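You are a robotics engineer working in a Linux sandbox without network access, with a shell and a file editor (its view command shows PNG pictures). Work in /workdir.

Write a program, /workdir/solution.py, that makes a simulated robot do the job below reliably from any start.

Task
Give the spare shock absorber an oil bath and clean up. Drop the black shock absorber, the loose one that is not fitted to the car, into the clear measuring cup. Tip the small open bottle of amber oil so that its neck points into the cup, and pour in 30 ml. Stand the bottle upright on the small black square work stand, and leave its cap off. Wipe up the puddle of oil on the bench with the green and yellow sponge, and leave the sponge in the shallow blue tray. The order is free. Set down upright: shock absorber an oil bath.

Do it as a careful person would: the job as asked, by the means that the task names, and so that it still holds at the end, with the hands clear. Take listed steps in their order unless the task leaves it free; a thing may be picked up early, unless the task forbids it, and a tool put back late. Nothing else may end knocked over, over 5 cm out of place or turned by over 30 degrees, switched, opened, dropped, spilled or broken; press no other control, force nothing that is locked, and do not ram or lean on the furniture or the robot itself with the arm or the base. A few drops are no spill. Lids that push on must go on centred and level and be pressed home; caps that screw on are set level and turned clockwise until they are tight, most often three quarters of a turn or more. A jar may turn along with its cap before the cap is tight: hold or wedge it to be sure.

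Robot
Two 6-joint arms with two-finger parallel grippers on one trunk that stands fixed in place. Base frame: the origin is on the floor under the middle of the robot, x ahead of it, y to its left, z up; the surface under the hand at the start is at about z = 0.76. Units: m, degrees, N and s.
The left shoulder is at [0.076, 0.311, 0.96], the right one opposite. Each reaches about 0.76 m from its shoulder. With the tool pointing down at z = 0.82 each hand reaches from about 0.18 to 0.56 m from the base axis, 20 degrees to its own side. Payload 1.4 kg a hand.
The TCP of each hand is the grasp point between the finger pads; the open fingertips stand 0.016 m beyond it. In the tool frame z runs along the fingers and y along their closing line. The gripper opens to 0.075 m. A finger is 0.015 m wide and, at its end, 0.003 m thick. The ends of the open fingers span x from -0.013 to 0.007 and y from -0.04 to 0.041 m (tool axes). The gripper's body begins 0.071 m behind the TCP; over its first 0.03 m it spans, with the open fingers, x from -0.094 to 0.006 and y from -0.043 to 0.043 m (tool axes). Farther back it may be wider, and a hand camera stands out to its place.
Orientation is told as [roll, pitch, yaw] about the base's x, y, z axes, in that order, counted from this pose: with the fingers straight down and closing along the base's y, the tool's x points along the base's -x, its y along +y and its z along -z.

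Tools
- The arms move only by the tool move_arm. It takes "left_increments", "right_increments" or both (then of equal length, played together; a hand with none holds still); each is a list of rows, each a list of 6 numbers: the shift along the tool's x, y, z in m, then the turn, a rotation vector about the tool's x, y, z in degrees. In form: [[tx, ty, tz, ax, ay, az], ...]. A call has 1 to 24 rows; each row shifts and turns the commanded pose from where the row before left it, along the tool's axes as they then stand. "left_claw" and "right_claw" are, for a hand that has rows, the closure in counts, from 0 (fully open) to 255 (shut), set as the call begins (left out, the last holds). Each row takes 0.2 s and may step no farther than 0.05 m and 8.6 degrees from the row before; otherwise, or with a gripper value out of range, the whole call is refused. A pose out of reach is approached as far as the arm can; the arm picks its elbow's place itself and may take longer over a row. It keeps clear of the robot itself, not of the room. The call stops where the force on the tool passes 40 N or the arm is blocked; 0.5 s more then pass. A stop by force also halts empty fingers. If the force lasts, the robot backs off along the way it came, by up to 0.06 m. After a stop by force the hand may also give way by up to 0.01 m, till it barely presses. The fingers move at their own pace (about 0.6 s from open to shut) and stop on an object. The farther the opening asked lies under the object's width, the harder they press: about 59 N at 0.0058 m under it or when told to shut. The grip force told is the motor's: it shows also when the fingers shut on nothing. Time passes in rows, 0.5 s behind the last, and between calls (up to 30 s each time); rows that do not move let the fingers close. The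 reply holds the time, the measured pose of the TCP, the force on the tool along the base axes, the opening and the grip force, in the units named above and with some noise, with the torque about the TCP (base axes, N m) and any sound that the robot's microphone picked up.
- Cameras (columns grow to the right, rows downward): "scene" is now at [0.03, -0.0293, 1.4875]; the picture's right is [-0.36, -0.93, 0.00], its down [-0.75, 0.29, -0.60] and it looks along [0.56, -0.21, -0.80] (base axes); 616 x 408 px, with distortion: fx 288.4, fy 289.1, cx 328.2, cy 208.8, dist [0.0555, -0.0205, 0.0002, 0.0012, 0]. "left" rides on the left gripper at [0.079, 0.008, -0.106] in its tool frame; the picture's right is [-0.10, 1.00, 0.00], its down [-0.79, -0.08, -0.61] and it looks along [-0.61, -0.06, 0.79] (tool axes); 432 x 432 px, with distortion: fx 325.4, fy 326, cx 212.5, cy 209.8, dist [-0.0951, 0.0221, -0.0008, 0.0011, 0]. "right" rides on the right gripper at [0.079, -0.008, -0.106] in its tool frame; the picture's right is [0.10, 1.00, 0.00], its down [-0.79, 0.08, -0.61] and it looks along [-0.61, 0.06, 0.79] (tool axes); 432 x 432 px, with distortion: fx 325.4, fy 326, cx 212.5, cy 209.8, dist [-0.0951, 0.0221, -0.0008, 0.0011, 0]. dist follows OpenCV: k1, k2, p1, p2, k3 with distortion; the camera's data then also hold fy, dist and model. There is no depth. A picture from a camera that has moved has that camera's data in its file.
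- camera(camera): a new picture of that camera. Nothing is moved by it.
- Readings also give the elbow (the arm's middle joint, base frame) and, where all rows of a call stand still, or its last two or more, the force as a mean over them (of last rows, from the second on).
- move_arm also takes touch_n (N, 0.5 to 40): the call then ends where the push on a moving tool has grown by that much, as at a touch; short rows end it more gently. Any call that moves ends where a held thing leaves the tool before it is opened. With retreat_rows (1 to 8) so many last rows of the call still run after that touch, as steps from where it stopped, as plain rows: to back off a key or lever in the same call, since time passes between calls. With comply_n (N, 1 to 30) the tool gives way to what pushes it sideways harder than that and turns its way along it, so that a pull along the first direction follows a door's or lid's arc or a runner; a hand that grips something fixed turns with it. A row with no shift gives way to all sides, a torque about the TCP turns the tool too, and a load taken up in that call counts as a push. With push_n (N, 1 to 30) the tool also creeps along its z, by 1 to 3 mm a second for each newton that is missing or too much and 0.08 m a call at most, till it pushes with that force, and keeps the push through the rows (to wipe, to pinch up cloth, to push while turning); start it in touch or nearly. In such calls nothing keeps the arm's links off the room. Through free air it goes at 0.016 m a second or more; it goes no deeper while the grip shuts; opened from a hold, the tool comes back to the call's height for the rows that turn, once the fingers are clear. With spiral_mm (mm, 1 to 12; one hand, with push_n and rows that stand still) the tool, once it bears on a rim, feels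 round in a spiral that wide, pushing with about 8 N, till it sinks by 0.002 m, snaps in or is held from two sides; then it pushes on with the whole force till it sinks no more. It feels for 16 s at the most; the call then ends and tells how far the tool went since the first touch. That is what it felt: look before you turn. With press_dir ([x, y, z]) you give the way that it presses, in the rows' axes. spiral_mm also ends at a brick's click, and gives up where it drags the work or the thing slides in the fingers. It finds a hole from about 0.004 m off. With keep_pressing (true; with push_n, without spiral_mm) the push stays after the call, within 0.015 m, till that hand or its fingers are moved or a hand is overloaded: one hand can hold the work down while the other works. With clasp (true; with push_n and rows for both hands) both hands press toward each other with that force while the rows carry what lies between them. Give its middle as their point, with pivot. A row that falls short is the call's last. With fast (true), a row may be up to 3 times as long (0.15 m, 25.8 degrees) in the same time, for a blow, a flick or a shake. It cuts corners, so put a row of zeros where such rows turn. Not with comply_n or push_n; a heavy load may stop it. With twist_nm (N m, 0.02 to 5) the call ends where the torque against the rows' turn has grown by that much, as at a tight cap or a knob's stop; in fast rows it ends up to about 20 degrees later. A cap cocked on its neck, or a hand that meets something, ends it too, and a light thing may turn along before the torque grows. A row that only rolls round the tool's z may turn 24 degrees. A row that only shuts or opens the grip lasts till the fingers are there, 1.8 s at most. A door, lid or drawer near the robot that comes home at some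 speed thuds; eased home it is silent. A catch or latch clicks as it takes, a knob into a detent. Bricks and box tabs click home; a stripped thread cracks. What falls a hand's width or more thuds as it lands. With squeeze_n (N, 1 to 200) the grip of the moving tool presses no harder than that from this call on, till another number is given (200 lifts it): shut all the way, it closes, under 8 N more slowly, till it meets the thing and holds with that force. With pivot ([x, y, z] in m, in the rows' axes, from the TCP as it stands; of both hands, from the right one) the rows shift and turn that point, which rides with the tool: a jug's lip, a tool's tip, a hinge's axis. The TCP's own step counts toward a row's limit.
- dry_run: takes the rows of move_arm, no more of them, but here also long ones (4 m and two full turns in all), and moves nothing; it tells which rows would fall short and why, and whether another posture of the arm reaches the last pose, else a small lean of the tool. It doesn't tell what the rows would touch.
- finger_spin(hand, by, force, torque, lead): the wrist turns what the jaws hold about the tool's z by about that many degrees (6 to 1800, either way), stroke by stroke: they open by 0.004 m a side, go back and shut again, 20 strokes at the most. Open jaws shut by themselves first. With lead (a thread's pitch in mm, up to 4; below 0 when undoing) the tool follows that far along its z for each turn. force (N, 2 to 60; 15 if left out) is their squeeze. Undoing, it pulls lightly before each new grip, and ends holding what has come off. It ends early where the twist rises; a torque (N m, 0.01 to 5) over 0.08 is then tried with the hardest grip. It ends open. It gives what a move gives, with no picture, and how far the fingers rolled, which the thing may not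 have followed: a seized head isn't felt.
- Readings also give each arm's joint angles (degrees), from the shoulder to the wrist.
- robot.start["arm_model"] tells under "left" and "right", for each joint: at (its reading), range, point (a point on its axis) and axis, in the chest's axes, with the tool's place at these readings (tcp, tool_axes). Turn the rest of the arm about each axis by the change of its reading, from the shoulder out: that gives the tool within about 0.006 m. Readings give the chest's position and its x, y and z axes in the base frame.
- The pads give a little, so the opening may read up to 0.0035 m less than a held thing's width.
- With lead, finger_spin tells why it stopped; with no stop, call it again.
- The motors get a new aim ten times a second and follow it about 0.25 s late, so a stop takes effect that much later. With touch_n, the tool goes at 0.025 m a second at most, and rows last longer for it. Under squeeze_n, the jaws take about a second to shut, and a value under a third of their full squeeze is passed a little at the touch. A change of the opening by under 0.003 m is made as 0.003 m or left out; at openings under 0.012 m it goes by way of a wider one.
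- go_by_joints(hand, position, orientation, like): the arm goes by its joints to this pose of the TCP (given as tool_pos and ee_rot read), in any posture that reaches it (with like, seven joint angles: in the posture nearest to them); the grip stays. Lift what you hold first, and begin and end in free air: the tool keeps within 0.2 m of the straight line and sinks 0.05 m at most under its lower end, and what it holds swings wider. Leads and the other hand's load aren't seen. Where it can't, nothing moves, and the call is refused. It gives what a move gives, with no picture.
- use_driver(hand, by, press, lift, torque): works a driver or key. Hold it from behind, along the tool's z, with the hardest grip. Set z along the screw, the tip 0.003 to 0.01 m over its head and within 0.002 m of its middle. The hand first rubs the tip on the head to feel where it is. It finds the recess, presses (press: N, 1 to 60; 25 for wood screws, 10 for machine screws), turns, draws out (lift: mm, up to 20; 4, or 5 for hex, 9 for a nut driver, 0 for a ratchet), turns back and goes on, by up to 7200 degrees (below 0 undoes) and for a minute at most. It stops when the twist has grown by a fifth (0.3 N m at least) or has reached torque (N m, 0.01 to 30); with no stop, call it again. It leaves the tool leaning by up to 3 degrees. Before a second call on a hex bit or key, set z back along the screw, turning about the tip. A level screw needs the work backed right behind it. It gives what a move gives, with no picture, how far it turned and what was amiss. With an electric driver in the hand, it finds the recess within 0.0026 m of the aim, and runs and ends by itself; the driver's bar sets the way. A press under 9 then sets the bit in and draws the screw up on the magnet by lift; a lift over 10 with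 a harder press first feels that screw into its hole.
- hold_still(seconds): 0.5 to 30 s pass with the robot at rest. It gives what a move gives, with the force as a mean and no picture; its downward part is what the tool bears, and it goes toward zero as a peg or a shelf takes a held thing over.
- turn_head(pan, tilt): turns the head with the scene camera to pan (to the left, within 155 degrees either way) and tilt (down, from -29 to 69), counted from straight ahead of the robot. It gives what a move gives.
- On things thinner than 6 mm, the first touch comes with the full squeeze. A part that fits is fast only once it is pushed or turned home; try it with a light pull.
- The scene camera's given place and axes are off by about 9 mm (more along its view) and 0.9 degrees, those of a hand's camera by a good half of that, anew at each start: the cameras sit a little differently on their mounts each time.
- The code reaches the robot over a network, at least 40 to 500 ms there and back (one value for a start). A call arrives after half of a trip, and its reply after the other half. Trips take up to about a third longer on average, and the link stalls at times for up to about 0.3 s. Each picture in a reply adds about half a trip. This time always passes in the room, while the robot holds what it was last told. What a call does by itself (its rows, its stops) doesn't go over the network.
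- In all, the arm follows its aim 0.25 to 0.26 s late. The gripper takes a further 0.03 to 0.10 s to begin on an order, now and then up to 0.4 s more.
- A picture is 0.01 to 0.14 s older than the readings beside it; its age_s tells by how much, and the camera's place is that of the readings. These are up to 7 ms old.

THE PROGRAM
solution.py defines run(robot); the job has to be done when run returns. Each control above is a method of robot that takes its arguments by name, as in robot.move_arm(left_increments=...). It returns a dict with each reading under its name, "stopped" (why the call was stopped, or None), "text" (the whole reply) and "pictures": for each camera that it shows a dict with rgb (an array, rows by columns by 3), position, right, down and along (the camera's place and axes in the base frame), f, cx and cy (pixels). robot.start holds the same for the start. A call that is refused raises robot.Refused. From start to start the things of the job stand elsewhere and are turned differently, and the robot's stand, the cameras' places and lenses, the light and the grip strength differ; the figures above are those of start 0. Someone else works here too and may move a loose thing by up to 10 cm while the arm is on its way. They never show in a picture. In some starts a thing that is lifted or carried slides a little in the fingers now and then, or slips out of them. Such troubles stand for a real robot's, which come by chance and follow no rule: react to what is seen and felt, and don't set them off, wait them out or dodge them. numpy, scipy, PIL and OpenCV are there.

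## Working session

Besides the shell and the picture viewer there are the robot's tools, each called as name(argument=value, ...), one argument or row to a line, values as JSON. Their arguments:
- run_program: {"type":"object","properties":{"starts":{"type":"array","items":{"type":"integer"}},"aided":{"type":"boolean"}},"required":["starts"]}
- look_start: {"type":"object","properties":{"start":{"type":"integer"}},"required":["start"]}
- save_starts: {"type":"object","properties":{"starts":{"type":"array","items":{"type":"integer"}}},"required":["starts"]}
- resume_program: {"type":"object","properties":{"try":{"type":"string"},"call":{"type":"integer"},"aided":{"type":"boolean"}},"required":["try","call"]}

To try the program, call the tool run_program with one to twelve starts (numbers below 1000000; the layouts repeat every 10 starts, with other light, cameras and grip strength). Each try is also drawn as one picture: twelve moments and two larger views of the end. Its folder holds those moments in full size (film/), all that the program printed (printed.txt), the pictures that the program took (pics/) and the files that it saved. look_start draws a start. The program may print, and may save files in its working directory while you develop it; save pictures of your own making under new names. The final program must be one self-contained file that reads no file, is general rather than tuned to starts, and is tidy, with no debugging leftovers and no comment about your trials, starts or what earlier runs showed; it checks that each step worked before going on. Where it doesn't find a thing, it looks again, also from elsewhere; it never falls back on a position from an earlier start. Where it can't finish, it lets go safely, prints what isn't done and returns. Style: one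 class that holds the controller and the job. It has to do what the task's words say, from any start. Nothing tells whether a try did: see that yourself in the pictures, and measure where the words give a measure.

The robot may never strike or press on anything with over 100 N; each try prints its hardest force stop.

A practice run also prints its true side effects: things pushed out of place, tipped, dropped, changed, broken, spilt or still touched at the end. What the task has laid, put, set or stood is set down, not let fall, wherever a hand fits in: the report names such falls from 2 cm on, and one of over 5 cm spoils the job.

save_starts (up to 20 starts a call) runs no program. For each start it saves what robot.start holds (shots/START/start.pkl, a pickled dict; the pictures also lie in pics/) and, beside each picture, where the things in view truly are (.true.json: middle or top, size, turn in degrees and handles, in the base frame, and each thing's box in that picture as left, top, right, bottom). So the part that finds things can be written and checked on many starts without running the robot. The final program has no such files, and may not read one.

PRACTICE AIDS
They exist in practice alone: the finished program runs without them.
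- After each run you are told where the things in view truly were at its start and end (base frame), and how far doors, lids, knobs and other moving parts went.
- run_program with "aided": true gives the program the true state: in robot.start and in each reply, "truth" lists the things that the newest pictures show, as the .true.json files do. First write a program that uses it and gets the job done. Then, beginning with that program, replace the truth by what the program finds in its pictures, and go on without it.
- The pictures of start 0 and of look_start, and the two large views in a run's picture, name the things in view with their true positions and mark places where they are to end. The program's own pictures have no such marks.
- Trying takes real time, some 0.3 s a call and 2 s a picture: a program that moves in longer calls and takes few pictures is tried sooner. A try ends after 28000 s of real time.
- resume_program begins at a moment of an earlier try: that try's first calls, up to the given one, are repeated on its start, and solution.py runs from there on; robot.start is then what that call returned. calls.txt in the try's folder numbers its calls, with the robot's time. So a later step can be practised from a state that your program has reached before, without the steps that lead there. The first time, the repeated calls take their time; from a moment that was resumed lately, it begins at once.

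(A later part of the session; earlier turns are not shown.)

```bash
cd /workdir; sed -n 650,1025p solution.py
```

```text
    # ---------------------------------------------------------------- motion

    def load(self, side):
        return next((name for name, holder in self.holder.items() if holder == side), None)

    def holds(self, side, name):
        return GRIPS[name][0] < self.opening(side) < GRIPS[name][1] and self.reading[side + "_grip_force"] > 2.5

    def send(self, side, poses, **options):
        """Play poses in the robot's own reckoning, one row each unless they lie too far apart."""
        poses = list(poses)
        while poses:
            part = [self.command[side]]
            while poses and len(part) <= 24:
                step = np.linalg.inv(part[-1]) @ poses[0]
                count = 1 + int(max(length(place(step)) / .049, length(rotvec(step)) / 8.5))
                part.append(poses.pop(0) if count == 1 else self.line(part[-1], poses[0], count)[0])
            steps = np.linalg.inv(part[:-1]) @ part[1:]
            rows = np.c_[place(steps), rotvec(steps)].tolist()
            self.reading = self.robot.move_arm(**{side + "_increments": rows}, **options)
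            stopped, name = self.reading["stopped"], self.load(side)
            short = "out of reach" in self.reading["text"]
            self.command[side] = self.read_pose(side) if stopped or short else part[-1]
            if name and not self.holds(side, name):
                self.set_free(name)
                raise RuntimeError(f"the {name} slipped from the fingers")
            if stopped and "left the tool" in stopped:
                poses = part[1 + int(re.search(r"row (\d+)", stopped)[1]):] + poses
            elif stopped or short:
                raise RuntimeError(f"the {side} arm was stopped: {stopped or 'out of reach'}")

    def grip(self, side, opening, squeeze=200):
        claw = int(np.clip(255 * (1 - opening / OPEN), 0, 255))
        self.send(side, self.command[side][None], squeeze_n=squeeze, **{side + "_claw": claw})

    def drive(self, side, postures, rest=1):
        """Play true joint angles, one row each, leading each joint by what its friction holds back."""
        q = self.joints(side)
        sag = SAG + (self.load(side) == "bottle") * BOTTLE_SAG
        lead = np.clip(self.inverse(side, self.command[side]) - q, sag - 3 * FRICTION, sag + 3 * FRICTION)
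        rows = []
        for aim in postures - self.offsets(side):
            step, q = aim - q, aim
            lead = np.where(step > 0, np.maximum(lead, np.minimum(lead + 5 * step, sag + FRICTION)),
                            np.minimum(lead, np.maximum(lead + 5 * step, sag - FRICTION)))
            rows.append(np.clip(q + lead, JOINT_LOW - ELBOW_RESERVE, JOINT_HIGH))
        self.lead[side] = lead
        self.send(side, self.forward(side, np.array(rows + rows[-1:] * rest)))

    def rebase(self, side):
        """An arm at rest in free air shows what it is told, give or take friction; a brush may have changed that."""
        told = self.forward(side, self.joints(side) + self.lead[side])
        gap = np.linalg.inv(told) @ self.command[side]
        excess = max(1, length(place(gap)) / 0.013, length(rotvec(gap)) / 2.4)
        self.command[side] = told @ nudge(np.r_[place(gap), rotvec(gap)] / excess)

    @staticmethod
    def line(start, goal, count=12):
        share = np.arange(1, count + 1)[:, None] / count
        return (shift(share * (place(goal) - place(start))) @ start
                @ turn(share * rotvec(np.linalg.inv(start) @ goal)))

    def follow(self, side, path, pace=1.0):
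        """Move through a dense run of poses, starting and ending gently."""
        path = np.r_[[self.tool(side)], path]
        postures = np.clip(self.inverse(side, path), JOINT_LOW - ELBOW_RESERVE, JOINT_HIGH)
        steps = np.linalg.inv(path[:-1]) @ path[1:]
        rows = np.max([length(place(steps)) / .036, length(rotvec(steps)) / 6.3,
                       np.abs(np.diff(postures, axis=0)).max(1) / 9], axis=0) / pace
        run = np.r_[0, np.cumsum(rows + 1e-6)]
        clock = np.linspace(0, 1, int(run[-1]) + 3)[1:]
        at = run[-1] * (clock - 0.25 * np.sin(2 * np.pi * clock) / (2 * np.pi))
        self.drive(side, np.stack([np.interp(at, run, joint) for joint in postures.T], -1))

    def move(self, side, goal, pace=0.5):
        self.follow(side, self.line(self.tool(side), goal), pace)

    def press(self, side, goal, force):
        """Bear straight down with the fingertips: each soft joint is led by what that force bends it."""
        start, q = self.tool(side), self.inverse(side, goal)
        heights = place(self.forward(side, q + np.eye(7, 6)) @ along(Z, 0.016))[:, 2]
        levers = np.degrees(heights[6] - heights[:6])
        self.move(side, self.forward(side, q + force * levers * SOFTNESS), 0.15)
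        self.move(side, start, 0.4)

    def settle(self, side, goal, within=0.002):
        for _ in range(3):
            if length(place(self.tool(side)) - place(goal)) < within:
                break
            self.drive(side, self.inverse(side, goal)[None])

    def travel(self, side, goal):
        """Go to a pose in free air, over whatever stands on the way or might have been put there."""
        start, name = self.tool(side), self.load(side)
        if name == "bottle":
            path = np.r_[[start], self.line(start, goal, 30)]
        else:
            path = self.forward(side, np.linspace(self.inverse(side, start), self.inverse(side, goal), 31))
        balls = self.balls(self.opening(side), name)
        lowest = (apply(path, balls[:, :3])[..., 2] - balls[:, 3]).min(1) - BENCH
        apart = length(place(path)[:, None, :2] - place(path)[None, :, :2])
        cruise = 0.04 if name else np.clip(1.5 * np.minimum(apart[0], apart[-1]), 0.04, MOUTH + 0.02)
        need = np.maximum(0.02 - self.room(path, balls, beside=0.02), cruise - lowest)
        raised = self.eased(side, along(Z, np.maximum((need - apart).max(1), 0)) @ path)
        self.follow(side, np.r_[self.line(start, raised[0], 3), raised[1:], self.line(raised[-1], goal, 3)],
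                    0.7 if name == "bottle" else 1.0)
        self.rebase(side)
        if length(place(self.tool(side)) - place(goal)) > 0.03:
            raise RuntimeError(f"the {side} arm was held back")

    def eased(self, side, poses):
        """The poses, with the fingers tipped outward as far as it takes to bring them within reach."""
        outward = about(Z, heading(place(poses) - self.shoulder[side]))[..., :3, 1]
        tips = np.multiply.outer(np.arange(0, -31, -1.5), outward)
        options = shift(place(poses)) @ turn(tips) @ shift(-place(poses)) @ poses
        reached = self.inverse(side, options)[..., 2] > JOINT_LOW[2] + 10
        return np.take_along_axis(options, reached.argmax(0)[None, ..., None, None], 0)[0]

    def park(self, side):
        goal = shift([0.25, 0.5 if side == "left" else -0.5, 1.03]) @ hand(0, 10)
        if self.load(side) == "bottle":
            goal = shift([0.48, 0.48, 0.83]) @ about(Z, 15.0) @ self.grasp_of("bottle")
        if length(place(self.tool(side)) - place(goal)) > 0.04:
            self.travel(side, goal)

    def rise(self, side, height):
        self.move(side, self.eased(side, along(Z, height) @ self.tool(side)))

    # ---------------------------------------------------------------- planning

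    def balls(self, opening, name=None):
        """The gripper and what it holds, as balls (x, y, z, radius) in the tool frame."""
        finger = FINGER_BALLS + (0, opening / 2, 0, 0)
        balls = np.r_[finger, finger * (1, -1, 1, 1), BODY_BALLS]
        if name:
            points = apply(np.linalg.inv(self.grasp_of(name)), CLOUDS[name][::1 if name == "bottle" else 4])
            balls = np.r_[balls, np.c_[points, np.zeros(len(points))]]
        return balls

    def bulk(self, side, q):
        """A whole arm at these joint angles, as the centres and radii of balls."""
        joints = self.skeleton(side, q)
        limbs = [joints[..., :-1, :] + share * np.diff(joints, axis=-2) for share in (0.25, 0.5, 0.75, 1)]
        balls = self.balls(self.opening(side), self.load(side))
        balls = balls[(balls[:, 3] > 0.01) | (np.arange(len(balls)) % len(FINGER_BALLS) == 0)]
        return (np.concatenate(limbs + [apply(self.forward(side, q), balls[:, :3])], -2),
                np.r_[np.full(12, LIMB_RADIUS), balls[:, 3]])

    @staticmethod
    def spacing(first, second):
        """The least gap between each of some sets of balls and each of some others."""
        (mine, my_radii), (theirs, their_radii) = first, second
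        gaps = cdist(mine.reshape(-1, 3), theirs.reshape(-1, 3))
        gaps = gaps.reshape(len(mine), -1, len(my_radii), theirs[..., 0].size)
        gaps = (gaps - my_radii[:, None]).min((1, 2)).reshape(len(mine), len(theirs), -1, len(their_radii))
        return (gaps - their_radii).min((2, 3))

    def standing(self, skip):
        return [name for name in self.anchor if name not in skip and name not in self.holder]

    def aside(self, name, points):
        """How far points lie beside a thing's footprint."""
        long, wide, rounding, _ = FOOTPRINTS[name]
        local = apply(np.linalg.inv(self.pose(name)), points)
        return length(np.maximum(np.abs(local[..., :2]) - (long, wide), 0)) - rounding

    def room(self, poses, balls, skip=(), beside=0.008, slope=3, hollow=None):
        """How far the balls could sink at each pose before they came near a thing on the bench."""
        centres, radii = apply(poses, balls[:, :3]), balls[:, 3]
        above = TRUNK_TOP - 3 * np.maximum(centres[..., 0] - radii - TRUNK_FRONT, 0)
        for name in self.standing(skip):
            aside = np.abs(self.aside(name, centres)) if name == hollow else self.aside(name, centres)
            top = self.spot(name)[2] + FOOTPRINTS[name][3]
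            above = np.maximum(above, top - slope * np.maximum(aside - radii - beside, 0))
        return (centres[..., 2] - radii - above).min(-1)

    def strain(self, side, poses, balls=None, skip=(), tight=False):
        """The cost of poses for being near the joints' limits or near other things; tight ones may pass very near."""
        slack = self.slack(side, poses)
        cost = 10 * ramp(slack, 15, 0) ** 2 + NEVER * (slack < 0)
        if balls is not None:
            room = self.room(poses, balls, skip)
            least = self.room(poses, balls, skip, 0.004, 30) if tight else room
            cost = cost + 15 * ramp(room, 0.035, 0) ** 2 + 100 * ramp(room, 0, -0.05) + NEVER * (least < 0)
        return cost

    @staticmethod
    def cheapest(cost, purpose):
        if not np.min(cost) < NEVER:
            raise RuntimeError(f"there is no free way to {purpose}")
        return np.unravel_index(np.argmin(cost), np.shape(cost))

    def spot(self, name):
        return place(self.pose(name))

    def viewpoint(self, side, target, distance, swing=0.0):
        """A pose that points the fingers at a target from a distance, as steeply as reach allows."""
        yaw, lean = grid(np.arange(-20, 21, 10), np.arange(5, 60, 5))
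        poses = (shift(target) @ hand(heading(target - self.shoulder[side]) + swing + yaw, lean)
                 @ along(Z, -distance))
        cost = self.strain(side, poses, self.balls(OPEN, self.load(side))) + 0.1 * lean + 0.1 * np.abs(yaw)
        return poses[self.cheapest(cost, "look at the bench")]

    def vantage(self, side, name, goal):
        """A pose near a goal from which the hand's camera sees a thing past what the hand holds."""
        shot, load = self.shots[side], self.load(side)
        self.hide(shot, None, [load])
        x, y, z, yaw, back = grid(np.arange(-.12, .05, .04), np.arange(-.12, .13, .04), [.05, .08],
                                  np.arange(-40, 41, 20), [0, 15, 30] + [40] * (load != "bottle"))
        poses = shift(np.c_[x, y, z] + place(goal)) @ about(Z, yaw) @ shift(-place(goal)) @ goal @ about(Y, back)
        pixels = self.lens(shot, apply(np.linalg.inv(poses @ self.mount[side]) @ self.pose(name), CLOUDS[name]))
        hidden = self.sample(shot["hidden"].astype(np.float32), pixels, 1).mean(-1)
        cost = (self.strain(side, poses, self.balls(self.opening(side), load)) + 50 * length(np.c_[x, y, z])
                + 20 * hidden + 80 * hidden ** 2 + 0.1 * back + 0.08 * np.abs(yaw))
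        return poses[self.cheapest(cost, f"look at the {name}")]

    def plan_bottle(self):
        """Tool poses in the bottle's frame: two to look from, then the grasp."""
        bottle = self.pose("bottle")
        yaw, lean, rise = grid(np.arange(-100, 61, 5), [60, 63], [0.03, 0.055])
        grasps = along(Z, 0.055 + 0.001 * (lean - 60)) @ hand(0, lean)
        backs = [shift(share * (np.outer(rise, Z) - 0.065 * X)) for share in (1, 0.45, 0)]
        ways = about(Z, yaw)[:, None] @ np.stack([back @ grasps for back in backs], 1)
        ways = np.linalg.inv(bottle) @ shift(place(bottle)) @ ways
        cost = (self.strain("left", bottle @ ways, self.balls(OPEN), ["bottle"]).max(1)
                + self.stand_options(grasps[:, None])[1].min(1) + (lean - 60) + 60 * rise
                + 0.03 * np.abs(yaw - heading(place(bottle) - self.shoulder["left"])))
        return ways[self.cheapest(cost, "take the bottle")]

    def stand_options(self, grasp):
        """Tool poses that stand the held bottle on the work stand, and their costs.

        At the end of the arm's reach it is set a little short of the middle, or on the near edge of its foot.
        """
        stand = self.spot("stand")
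        yaw, short, tip = grid(np.arange(-50, 51, 10), [0, 0.007, 0.014], [0, 3, 6])
        facing = about(Z, heading(stand - self.shoulder["left"]))
        poses = (shift(stand + Z * STAND_TOP) @ facing @ along(X, -short) @ about(Z, yaw)
                 @ along(X, -0.021) @ about(Y, -tip) @ along(X, 0.021) @ grasp)
        cost = sum(self.strain("left", pose, self.balls(OPEN), ["stand", "bottle"])
                   for pose in (poses, along(Z, 0.03) @ poses, poses @ along(Z, -0.06)))
        return poses, cost + 0.03 * np.abs(yaw) + 300 * short + 2 * tip

    def pouring(self, azimuth, spin, tilts):
        """Tool poses that tip the held bottle toward an azimuth, its mouth low over the cup."""
        poses = (shift(self.spot("cup") + Z * CUP_HEIGHT) @ about(Z, azimuth) @ along(X, -0.008)
                 @ about(Y, tilts) @ about(Z, -spin) @ along(Z, -MOUTH) @ self.grasp_of("bottle"))
        balls = self.balls(self.opening("left"), "bottle")
        lowest = (apply(poses, balls[:, :3])[..., 2] - balls[:, 3]).min(-1) - BENCH
        lift = np.maximum(0.010 + 0.008 * ramp(tilts, 95, 75) - self.room(poses, balls),
                          0.03 + 0.05 * ramp(tilts, 60, READY) - lowest)
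        return along(Z, lift) @ poses, lift

    def plan_pour(self):
        """Which way to tip the bottle, and from where the right hand's camera watches the cup."""
        cup = self.spot("cup")
        azimuth, spin = grid(np.arange(-180, 180, 15), np.arange(-60, 61, 15))
        poses, lift = self.pouring(azimuth[:, None], spin[:, None], np.array([READY, 55, 70, 85, 100, DEEPEST]))
        pour_cost = self.strain("left", poses).max(1) + 400 * lift[:, 2:].mean(1)
        pours = np.argsort(pour_cost)[:20]
        pourer, radii = self.bulk("left", self.inverse("left", poses[pours]))

        bearing, distance, slope = grid(np.arange(10, 141, 10), np.arange(.26, .47, .04), [16, 22, 28])
        sights = shift(cup + Z * 0.02) @ about(Z, bearing) @ about(Y, slope)
        watches = (shift(place(sights @ along(X, -distance))) @ hand(bearing, 68 - slope)
                   @ shift(-place(self.mount["right"])))
        rays = np.stack(grid(np.arange(-.16, .07, .02), [-.02, 0, .02], [0], [.004]), -1)
        backdrop = np.stack(grid(np.arange(.03, .17, .02), [-.035, 0, .035], [0]), -1)
        behind = apply(shift(cup) @ about(Z, bearing), backdrop)
        overview = self.shots["scene"]
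        tinted = self.sample(self.material(overview, "bath"), self.pixels(overview, None, behind), 0).mean(-1)
        watch_cost = (self.strain("right", watches, self.balls(OPEN)) + 30 * distance + 0.25 * slope + 25 * tinted
                      + 8 * ramp(self.room(sights, rays[rays[:, 0] > 0], ["cup", "shock"]), 0, -.02)
                      + 30 * ramp(self.room(sights, rays[rays[:, 0] < 0], ["cup"]), .02, 0))
        views = np.argsort(watch_cost)[:90]

        ways = np.linspace(self.joints("right"), self.inverse("right", watches[views]), 12, axis=1)
        apart = np.minimum(self.spacing((pourer[:, :1], radii), self.bulk("right", ways[:, 6:])),
                           self.spacing((pourer, radii), self.bulk("right", ways[:, -1:])))
        sight = self.spacing((pourer[:, 2:], radii), (apply(sights[views], rays[1::3, :3]), np.zeros(1)))
        cost = (pour_cost[pours, None] + watch_cost[views] + 30 * ramp(sight, .03, .01)
                + 25 * ramp(apart, .11, .05) + NEVER * (apart < .05))
        i, j = self.cheapest(cost, "pour")
        return azimuth[pours[i]], spin[pours[i]], watches[views[j]]

    def from_above(self, name, grasps, cost):
        """The cheapest of these grasps, either way round, after two poses to look from on the way there."""
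        side, pose = ARM[name], self.pose(name)
        grasps, cost = np.r_[grasps, about(Z, 180.0) @ grasps], np.r_[cost, cost]
        ways = self.eased(side, pose @ grasps[:, None] @ along(Z, [-0.11, -0.05, 0]))
        ways[:, 2] = pose @ grasps
        skip = [name, self.support.get(name)]
        cost = cost + self.strain(side, ways, self.balls(GRIPS[name][2]), skip, tight=True).max(1)
        return np.linalg.inv(pose) @ ways[self.cheapest(cost, f"take the {name}")]

    def plan_shock(self):
        """The shock is taken near its far end, so that tipping the hand forward hangs it upright.

        Where room is short the fingers come down askew, and turn it as they shut.
        """
        lean, side = grid(np.arange(-25, 36, 5), np.arange(-20, 21, 10))
        lowest = 0.006 * np.abs(np.sin(np.radians(lean))) + 0.012 * np.abs(np.sin(np.radians(side)))
        tips = shift(np.outer(0.002 + lowest, Z) + 0.016 * X)
        skew = np.arange(-30.0, 31, 15)[:, None]
        grasps = tips @ hand(skew, lean, side) @ along(Z, -0.016)
        cost = (self.bath_options(grasps[2, :, None])[1].min(1) + 0.4 * np.abs(side) + 0.1 * np.abs(lean)
                + 0.7 * np.abs(skew))
        return self.from_above("shock", grasps.reshape(-1, 4, 4), cost.ravel())

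    def bath_options(self, grasp):
        """Tool poses that hang the held shock low in the cup, and their costs."""
        azimuth, tilt = grid(np.arange(-120, 121, 15), [5, 12, 20, 28, 36])
        poses = (shift(self.spot("cup")) @ about(Z, azimuth) @ along(X, -0.02 * np.sin(np.radians(tilt)))
                 @ about(Y, tilt - 90) @ shift([0.0305, 0, -0.008]) @ grasp)
        balls = self.balls(GRIPS["shock"][2] - 0.012)
        lift = np.maximum(0.006 - self.room(poses, balls, ["shock"], 0.004, hollow="cup"), 0.008)
        poses = along(Z, lift) @ poses
        lowest = (apply(poses, balls[:, :3])[..., 2] - balls[:, 3]).min(-1) - BENCH
        cost = (self.strain("left", poses) + self.strain("left", along(Z, 0.06) @ poses) + 500 * lift
                + 0.15 * np.abs(tilt - 12) + 20 * ramp(lowest, 0.04, 0.015) + NEVER * (lowest < 0.012))
        return poses, cost

    def plan_sponge(self):
        lean, side = grid(np.arange(-10, 41, 10), np.arange(-15, 16, 5))
        grasps = along(Z, 0.016) @ hand(0, lean, side) @ along(Z, -0.014)
        target = self.spot("sponge") if self.puddle is None else self.puddle.mean(0)
        wipes = shift(target) @ about(Z, np.arange(-90, 136, 15)) @ along(Y, [[-0.04], [0.04]])
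        cost = (self.tray_options(grasps[:, None, None])[1].min(1) + 0.5 * np.abs(side) + 0.15 * np.abs(lean - 15)
                + np.sort(self.strain("right", wipes @ grasps[:, None, None]).max(1))[:, 2])
        return self.from_above("sponge", grasps, cost)

    def tray_options(self, grasp):
        """Runs of tool poses that put the held sponge into the tray, and their costs.

        It hovers with one corner low, dips that corner in, slides it up to the walls and lies down.
        """
        flip, sign, roll, pitch = (a[:, None] for a in grid([0, 180], [-1, 1], [0, 5, 10, 15], [0, 5, 10]))
        poses = (self.pose("tray") @ about(Z, flip) @ along(Z, TRAY_FLOOR + np.array([.022, .004, 0, 0]))
                 @ along(X, np.array([.008, .008, -.003, -.003]) - .045)
                 @ along(Y, sign * (np.array([.005, .005, -.002, 0]) - .030))
                 @ about(Y, -np.maximum(pitch, [13, 13, 13, 0])) @ about(X, sign * np.maximum(roll, [14, 14, 4, 0]))
                 @ along(X, .045) @ along(Y, sign * .030) @ grasp)
        cost = self.strain("right", poses[..., ::3, :, :], self.balls(OPEN), ["tray", "sponge"]).max(-1)
        return poses, cost + (0.7 * roll + pitch).ravel()

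    def plan_press(self):
        """Tool poses that touch the sponge's higher end and sink into it, drawing it off the tray's rim."""
        tray, lengthwise = self.pose("tray"), self.pose("sponge")[:3, 0]
        high = np.sign(tray[:3, 0] @ lengthwise * lengthwise[2])
        yaw, lean, side = grid(np.arange(-180, 180, 15), np.arange(-30, 51, 5), np.arange(-20, 21, 5))
        tips = tray @ shift([(0.031 * high, 0, 0.052), (0.021 * high, 0, 0.024)])
        poses = tips @ hand(yaw, lean, side)[:, None] @ along(Z, -0.016)
        cost = self.strain("right", poses, self.balls(PRESS_OPENING), ["tray", "sponge"]).max(1)
        return poses[self.cheapest(cost + 0.1 * np.abs(lean) + 0.6 * np.abs(side)
                                   + 20 * np.sin(np.radians(yaw)) ** 2, "press the sponge in")]

    def plan_stroke(self, puddle):
        """Tool poses along a stroke of the held sponge that begins beside the puddle and covers most of it."""
        yaw, way, offset, before, beyond = grid(np.arange(-180, 180, 15), [-1, 1], np.arange(-.02, .03, .01),
                                                np.arange(.025, .07, .01), np.arange(0, .05, .01))
        local = apply(about(Z, -yaw), puddle)
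        middle = (local.max(1) + local.min(1)) / 2 + np.outer(offset, X)
        local = local - middle[:, None]
        missed = ((np.abs(local[..., 0]) > 0.038) | (way[:, None] * local[..., 1] > beyond[:, None] + 0.01)).mean(1)
        across = way[:, None] * np.linspace(-before, beyond, 6, axis=1)
        run = (about(Z, yaw) @ shift(middle))[:, None] @ along(Y, across)
        gap = np.min([self.aside(name, apply(run, SOLE)).min((1, 2)) for name in self.standing([])], 0)
        poses = run @ self.grasp_of("sponge")
        roll = self.inverse("right", poses[:, 3])[:, 5]
        cost = (self.strain("right", poses, self.balls(self.opening("right"))).max(1) + 0.01 * np.abs(roll)
                + 15 * ramp(gap, .035, .015) ** 2 + 150 * missed + NEVER * ((missed > 0.3) | (gap < 0.015))
                + 250 * (0.065 - before) + 100 * (0.04 - beyond) + 150 * np.abs(offset))
        return poses[self.cheapest(cost, "wipe")]

    # ---------------------------------------------------------------- dosing
```

```bash
cd /workdir; sed -n 1025,1403p solution.py
```

```text
    # ---------------------------------------------------------------- dosing

    def oil_in_cup(self, shot):
        """Millilitres in the cup, from the height of the column that is both darker and yellower than the glass."""
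        def column(depth, *materials):
            points = rings([(CUP_FLOOR, CUP_BORE), (CUP_FLOOR + depth, CUP_BORE + CUP_FLARE * depth)])
            return self.outline(shot, "cup", parts=[(material, points, (-1, 1)) for material in materials])[0]

        self.hide(shot, "cup", [])
        depths = np.arange(0.0005, 0.045, 0.002)
        fits = [(*self.slide(shot, column(depth, "bath", "dim"), 5), depth) for depth in depths]
        offset, _, depth = max(fits, key=lambda fit: fit[1])
        if self.slide(shot, column(depth, "bath"), 5)[1] < 0.35:
            return 0.0
        for reach in (3, 2, 2):
            material, points, pixels, normals = column(depth, "unblue")[0]
            _, edges, _, weights, _ = self.edges(shot, [(material, points, pixels + offset, normals)], reach)
            raised = points + 0.001 * Z * (points[:, 2:] - CUP_FLOOR) / depth
            slope = np.c_[normals, ((self.pixels(shot, "cup", raised) - pixels) * normals).sum(1)]
            misses = ((edges - pixels - offset) * normals).sum(1)
            trust = np.sqrt(weights / (1 + (2 * misses / reach) ** 2))
            change = np.linalg.lstsq(slope * trust[:, None], misses * trust, rcond=1e-3)[0]
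            offset, depth = offset + change[:2], max(depth + 0.001 * change[2], 0.0002)
        depth = max(depth - HALO, 0)
        top = CUP_BORE + CUP_FLARE * depth
        return 1e6 * np.pi * depth * (CUP_BORE ** 2 + CUP_BORE * top + top ** 2) / 3

    def tilt(self):
        return np.degrees(np.arccos(self.pose("bottle")[2, 2]))

    def tip(self, aim, *tilts):
        """Take the bottle's mouth over the cup through these tilts at a brisk, even pace."""
        rows = [self.tilt()]
        for tilt in tilts:
            rows.extend(np.linspace(rows[-1], tilt, 2 + int(abs(tilt - rows[-1]) / 7))[1:])
        self.drive("left", self.inverse("left", self.pouring(*aim, np.array(rows[1:]))[0]), rest=0)

    def gauge(self):
        """Measure the oil in the cup anew and tell how much has been added."""
        shot = self.shoot("right")
        found = self.see(shot, "cup", stray=0.005, least=0.3)
        before, measured = self.poured, self.oil_in_cup(shot)
        if measured < before - 3 or not (found or measured):
            raise RuntimeError("the cup cannot be read")
        self.poured = measured
        return measured - before

    def dose(self, aim):
        """Pour in short tips. Each ends by itself and is sized by what the one before gave.

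        If the bottle seems to have turned in the fingers, or a tip seems to have given much less than
        it should, the next one errs on the shallow side.
        """
        brink, most = FIRST, 5
        self.gauge()
        for _ in range(50):
            missing = DOSE - self.poured
            if missing < 1.0:
                return
            believed = self.tilt()
            self.look("left")
            brink -= max(believed - self.tilt(), 0)
            past = np.clip(0.7 * missing / TIP_YIELD, 0.9, most)
            dwell = int(np.clip(2 * (brink - DEEPEST + 4), 0, 12))
            peak = min(brink + past, DEEPEST)
            self.tip(aim, peak, *[peak] * (1 + dwell), min(brink, DEEPEST) - 10)
            gained = self.gauge()
            doubtful = self.poured - gained > 2 and gained < TIP_YIELD * past / 2
            most = 2 if doubtful else 8 if gained > 0.5 else 5
            brink = peak - gained / TIP_YIELD + gained / DRAIN_YIELD + (dwell > 0 and gained < 0.5) * (brink - peak + 2)
        raise RuntimeError("no more oil comes")

    # ---------------------------------------------------------------- looking

    def look(self, camera, needed=None):
        """Take a picture with a hand's camera and fit all that it shows.

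        A needed thing has to be there, unless the head camera has twice found it in place since.
        """
        shot, load = self.shoot(camera), self.load(camera)
        if load:
            self.jostle(load, 0.1)
        self.see(shot, load or camera, stray=0.01 if load else 0)
        if needed and not (self.see(shot, needed, leeway=0.02) or self.see(shot, needed, 0.005, 0.3, leeway=0)):
            self.misses[needed] += 1
            if self.misses[needed] < 3:
                raise RuntimeError(f"the {needed} is not where it was expected")
        for name in self.standing([needed, *self.support, *self.support.values()]):
            if self.steepness(shot, name) > 25:
                self.see(shot, name, 0.005, least=0.65, leeway=0)
        return shot

    def on_bench(self, shot, material):
        """A map of how much the bench looks like a material; it is blank where a thing hides the bench."""
        self.hide(shot, None, self.anchor)
        return self.sample(self.masked(shot, material), self.pixels(shot, None, BENCH_MAP))

    def find_puddle(self, shot):
        """Note the largest patch of oil that lies on bare bench."""
        oil, bare = self.on_bench(shot, "oil"), self.on_bench(shot, "bench")
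        near = self.puddle is None or length(BENCH_MAP - self.puddle.mean(0)) < 0.08
        labels, count = ndimage.label(ndimage.binary_opening((oil > 0.5) & near, np.ones((3, 3))))
        for patch in sorted((labels == label + 1 for label in range(count)), key=np.sum, reverse=True):
            around = np.abs(ndimage.distance_transform_edt(~patch) - 5) < 2
            if (bare[around] < 0.5).mean() < 0.25:
                self.puddle = BENCH_MAP[patch]
                return

    def check_wipe(self, shot):
        """Streaks that a wipe has left become the puddle to be wiped next."""
        oil = np.maximum(self.on_bench(shot, "oil"), self.on_bench(shot, "streak"))
        spots = BENCH_MAP[(oil > 0.5) & ndimage.minimum_filter(np.isfinite(oil), 5)]
        streaks = spots[cdist(spots, self.puddle).min(1) < 0.012]
        if len(streaks) > 3:
            self.puddle = streaks
            self.done.discard("wipe")

    def find(self, shot, name, within):
        """Tell whether a picture from above shows a thing: where it was, or else somewhere on the bench."""
        plain = name in self.anchor and self.support.get(name) != "cup"
        return plain and self.see(shot, name, 0.01, least=0.55, leeway=0.01) or self.search(shot, name, within)

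    def survey(self):
        """Clear the head camera's view and find all that is still needed, from elsewhere if need be."""
        for side in ("right", "left"):
            self.park(side)
        wanted = {name for step in STEPS if step not in self.done for name in STEPS[step][0]}
        missing = [name for name in SHAPES if name in wanted and name not in self.holder]
        for camera, aim, within in (("scene", (0, 55), .14), ("scene", (15, 48), .25), ("scene", (-15, 60), 1),
                                    ("left", (.52, .15), 1), ("right", (.52, -.10), 1)):
            if camera == "scene":
                self.reading = self.robot.turn_head(pan=aim[0], tilt=aim[1])
            elif self.load(camera):
                continue
            else:
                self.travel(camera, self.viewpoint(camera, np.r_[aim, BENCH], 0.22))
            shot = self.shoot(camera)
            missing = [name for name in missing if not self.find(shot, name, within)]
            if "wipe" not in self.done:
                self.find_puddle(shot)
            elif self.support.get("sponge") != "tray":
                self.check_wipe(shot)
            if camera in SIDES:
                self.park(camera)
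            if not missing and self.puddle is not None:
                return
        self.misses.update(dict.fromkeys(missing, 0))

    def calibrate(self):
        """Look at the things from several sides with each hand, which shows up the arms' errors."""
        for side, names in (("left", ("cup", "stand", "bottle")), ("right", ("tray", "sponge"))):
            middle = np.mean([self.spot(name) for name in names], 0)
            for swing in (35, -35):
                self.travel(side, self.viewpoint(side, middle, 0.2, swing))
                self.look(side)
            if side == "left":
                self.hover_over("cup")
                self.look(side)
                self.park(side)
        self.find_puddle(self.shots["scene"])

    def hover_over(self, name, swing=0.0):
        side = ARM.get(name, "left")
        self.travel(side, self.viewpoint(side, self.spot(name) + Z * FOOTPRINTS[name][3] / 2, 0.13, swing))

    # ---------------------------------------------------------------- handling

    def set_free(self, name):
        """Believe that a thing which has left the fingers rests on what lies below it."""
        pose, below, height = self.pose(name), None, BENCH
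        for support, top in (("stand", STAND_TOP), ("tray", TRAY_FLOOR)):
            if support in self.anchor and (np.abs(place(np.linalg.inv(self.pose(support)) @ pose)[:2])
                                           < FOOTPRINTS[support][:2]).all():
                below, height = support, BENCH + top
        self.assume(name, shift(np.r_[place(pose)[:2], height]) @ about(Z, heading(pose[:3, 0])), below, 0.2)

    def fetch(self, name):
        """Take a thing unless it is held already, looking at it anew on the way there."""
        side = ARM[name]
        if self.load(side) == name:
            return
        self.put_back(side)
        if name == "bottle":
            self.hover_over(name)
            self.look(side, name)
        wide, asked, squeeze = GRIPS[name][2:]
        way = {"bottle": self.plan_bottle, "shock": self.plan_shock, "sponge": self.plan_sponge}[name]()
        self.travel(side, self.pose(name) @ way[0])
        for stage in way[1:]:
            self.look(side, name)
            if self.opening(side) > wide + 0.005:
                self.grip(side, wide)
            self.move(side, self.pose(name) @ stage, 0.3)
        self.settle(side, self.pose(name) @ way[-1])
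        self.jostle(name, 0.15)
        self.grip(side, asked, squeeze)
        if not self.holds(side, name):
            raise RuntimeError(f"the fingers missed the {name}")
        tool, pose = self.tool(side), self.pose(name)
        pose = pose @ about(Z, heading(tool[:3, 1]) - heading(pose[:3, 1]))
        pose = pose @ along(Y, place(np.linalg.inv(pose) @ tool @ along(Z, 0.015))[1])
        self.assume(name, pose, side, 0.15)
        self.origin[name] = pose
        self.move(side, self.eased(side, along(Z, 0.04) @ tool), 0.3)
        self.look(side)

    def release(self, side, opening=OPEN):
        self.set_free(self.load(side))
        self.grip(side, opening)

    def set_down(self, side, goal):
        """Lower what the hand holds until it stands at the tool's goal, let go and back off."""
        self.move(side, along(Z, 0.010) @ goal, 0.25)
        self.settle(side, along(Z, 0.010) @ goal)
        self.move(side, along(Z, -0.003) @ goal, 0.12)
        self.release(side)
        self.move(side, self.eased(side, goal @ along(Z, -0.06)), 0.4)

    def put_back(self, side):
        """Return what a hand holds, if anything, to the place it was taken from."""
        name = self.load(side)
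        if name:
            goal = self.origin[name] @ self.grasp_of(name)
            self.travel(side, self.eased(side, along(Z, 0.03) @ goal))
            self.set_down(side, goal)

    def carry(self, name, target, options, height):
        """Bring a thing above its target, looking at that on the way; returns the cheapest option."""
        side = ARM[name]
        self.fetch(name)
        poses, cost = options(self.grasp_of(name))
        goal = poses[self.cheapest(cost, f"reach the {target}")].reshape(-1, 4, 4)[0]
        self.travel(side, self.vantage(side, target, goal))
        self.look(side, target)
        poses, cost = options(self.grasp_of(name))
        choice = self.cheapest(cost, f"reach the {target}")
        hover = along(Z, height) @ poses[choice].reshape(-1, 4, 4)[0]
        self.travel(side, hover)
        self.settle(side, hover, 0.003)
        self.look(side)
        return options(self.grasp_of(name))[0][choice]

    # ---------------------------------------------------------------- the job

    def wipe(self):
        if self.puddle is None:
            raise RuntimeError("the puddle has not been found")
        self.fetch("sponge")
        stroke = self.plan_stroke(self.puddle)
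        self.travel("right", along(Z, 0.02) @ stroke[0])
        pressed = along(Z, -0.004) @ stroke
        self.follow("right", np.r_[along(Z, [0.006]) @ stroke[0], pressed[1:]], 0.25)
        self.move("right", pressed[1], 0.3)
        self.move("right", pressed[-1], 0.3)
        self.rise("right", 0.04)
        self.look("right")

    def look_at_tray(self):
        """Tell how the sponge lies in the tray: how far off its middle, how much turned, how high its upper end."""
        self.jostle("tray", 0.2)
        self.jostle("sponge", 0.5)
        shot = self.shoot("right")
        if not self.see(shot, "sponge"):
            raise RuntimeError("the sponge is not to be seen at the tray")
        self.see(shot, "tray", stray=0.005, least=0.35)
        lying = np.linalg.inv(self.pose("tray")) @ self.pose("sponge")
        return np.abs(place(lying)), np.degrees(np.arcsin(abs(lying[1, 0]))), lying[2, 3] + 0.045 * abs(lying[2, 0])

    def stow_sponge(self):
        for pose in self.carry("sponge", "tray", self.tray_options, 0.0)[1:]:
            self.move("right", pose, 0.2)
        self.release("right")
        self.rise("right", 0.025)
        self.move("right", self.eased("right", self.tool("right") @ along(Z, -0.08)), 0.4)
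        offset, turned, _ = self.look_at_tray()
        if self.support.get("sponge") != "tray" or offset[0] > 0.015 or offset[1] > 0.007 or turned > 8:
            raise RuntimeError("the sponge lies askew on the tray")

    def seat_sponge(self):
        """The sponge is a tight fit, so that one end stays on the rim until it is pressed in."""
        if self.support.get("sponge") != "tray":
            raise RuntimeError("the sponge is not at the tray")
        self.hover_over("sponge")
        self.look_at_tray()
        touching, sunk = self.plan_press()
        self.grip("right", PRESS_OPENING)
        self.travel("right", touching)
        self.press("right", sunk, 11)
        self.hover_over("sponge")
        self.grip("right", OPEN)
        self.assume("sponge", self.pose("tray") @ along(Z, TRAY_FLOOR), "tray")
        if self.look_at_tray()[2] > 0.65 * TRAY_RIM:
            raise RuntimeError("the sponge still rests on the rim")

    def pour(self):
        self.fetch("bottle")
        azimuth, spin, watch = self.plan_pour()
        self.travel("left", self.pouring(azimuth, spin, np.array(READY))[0])
        self.travel("right", watch)
        self.look("right", "cup")
        try:
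            self.follow("left", self.pouring(azimuth, spin, np.linspace(READY, FIRST - 5, 8))[0], 0.4)
            self.dose((azimuth, spin))
        finally:
            if self.load("left"):
                self.follow("left", self.pouring(azimuth, spin, np.linspace(self.tilt(), READY, 12))[0], 0.5)
        self.park("right")

    def stand_bottle(self):
        self.set_down("left", self.carry("bottle", "stand", self.stand_options, 0.025))
        self.look("left", "bottle")
        if self.support.get("bottle") != "stand":
            raise RuntimeError("the bottle is beside the work stand")

    def bathe_shock(self):
        if self.support.get("shock") != "cup":
            goal = self.carry("shock", "cup", self.bath_options, 0.05)
            self.move("left", goal, 0.2)
            self.release("left", self.opening("left") + 0.012)
            self.assume("shock", self.pose("cup"), "cup", 0)
            self.move("left", goal @ along(Z, -0.02) @ along(X, -0.03), 0.3)
            self.grip("left", OPEN)
        for swing in (0, 40, -40):
            self.hover_over("cup", swing)
            shot = self.look("left")
            inside = np.zeros(shot["gripper"].shape, np.uint8)
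            self.fill(inside, self.pixels(shot, "cup", rings([(CUP_FLOOR, CUP_BORE), (0.04, CUP_BORE)])))
            if self.material(shot, "black")[inside > 0].mean() > 0.03:
                return
        raise RuntimeError("the shock absorber is not to be seen in the cup")

    def regroup(self):
        """Open the empty hands, take the arms out of the way and look at the bench again."""
        for side in SIDES:
            if not self.load(side) and self.opening(side) < OPEN - 0.003:
                self.grip(side, OPEN)
            if not self.load(side) and place(self.tool(side))[2] < 0.92:
                self.rise(side, 0.06)
        self.survey()

    def attempt(self, action, *arguments):
        try:
            action(*arguments)
            return True
        except Exception as trouble:
            print(f"{action.__name__}: {trouble}")
            return False

    def run(self):
        """Work through the steps and try again where one fails.

        After every other failure the hands put back what they hold and the other half of the job goes first.
        """
        self.attempt(self.regroup)
        if not self.attempt(self.calibrate):
            self.attempt(self.regroup)
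        tries = {step: count for step, (_, count, _) in STEPS.items()}
        order = list(STEPS)
        while step := next((step for step in order if step not in self.done and tries[step]), None):
            tries[step] -= 1
            if self.attempt(getattr(self, step)):
                self.done.add(step)
            elif tries[step] % 2 == 0:
                order = order[3:] + order[:3]
                for side in SIDES:
                    self.attempt(self.put_back, side)
            if step not in self.done or "bottle" not in self.holder:
                self.attempt(self.regroup)
        for side in SIDES:
            self.attempt(self.put_back, side)
            self.attempt(self.park, side)
        print(f"The cup was last measured at {self.poured:.1f} ml of oil.")
        for step, (_, _, amiss) in STEPS.items():
            if step not in self.done:
                print(f"Not done: {amiss}.")


def run(robot):
    OilBath(robot).run()
```

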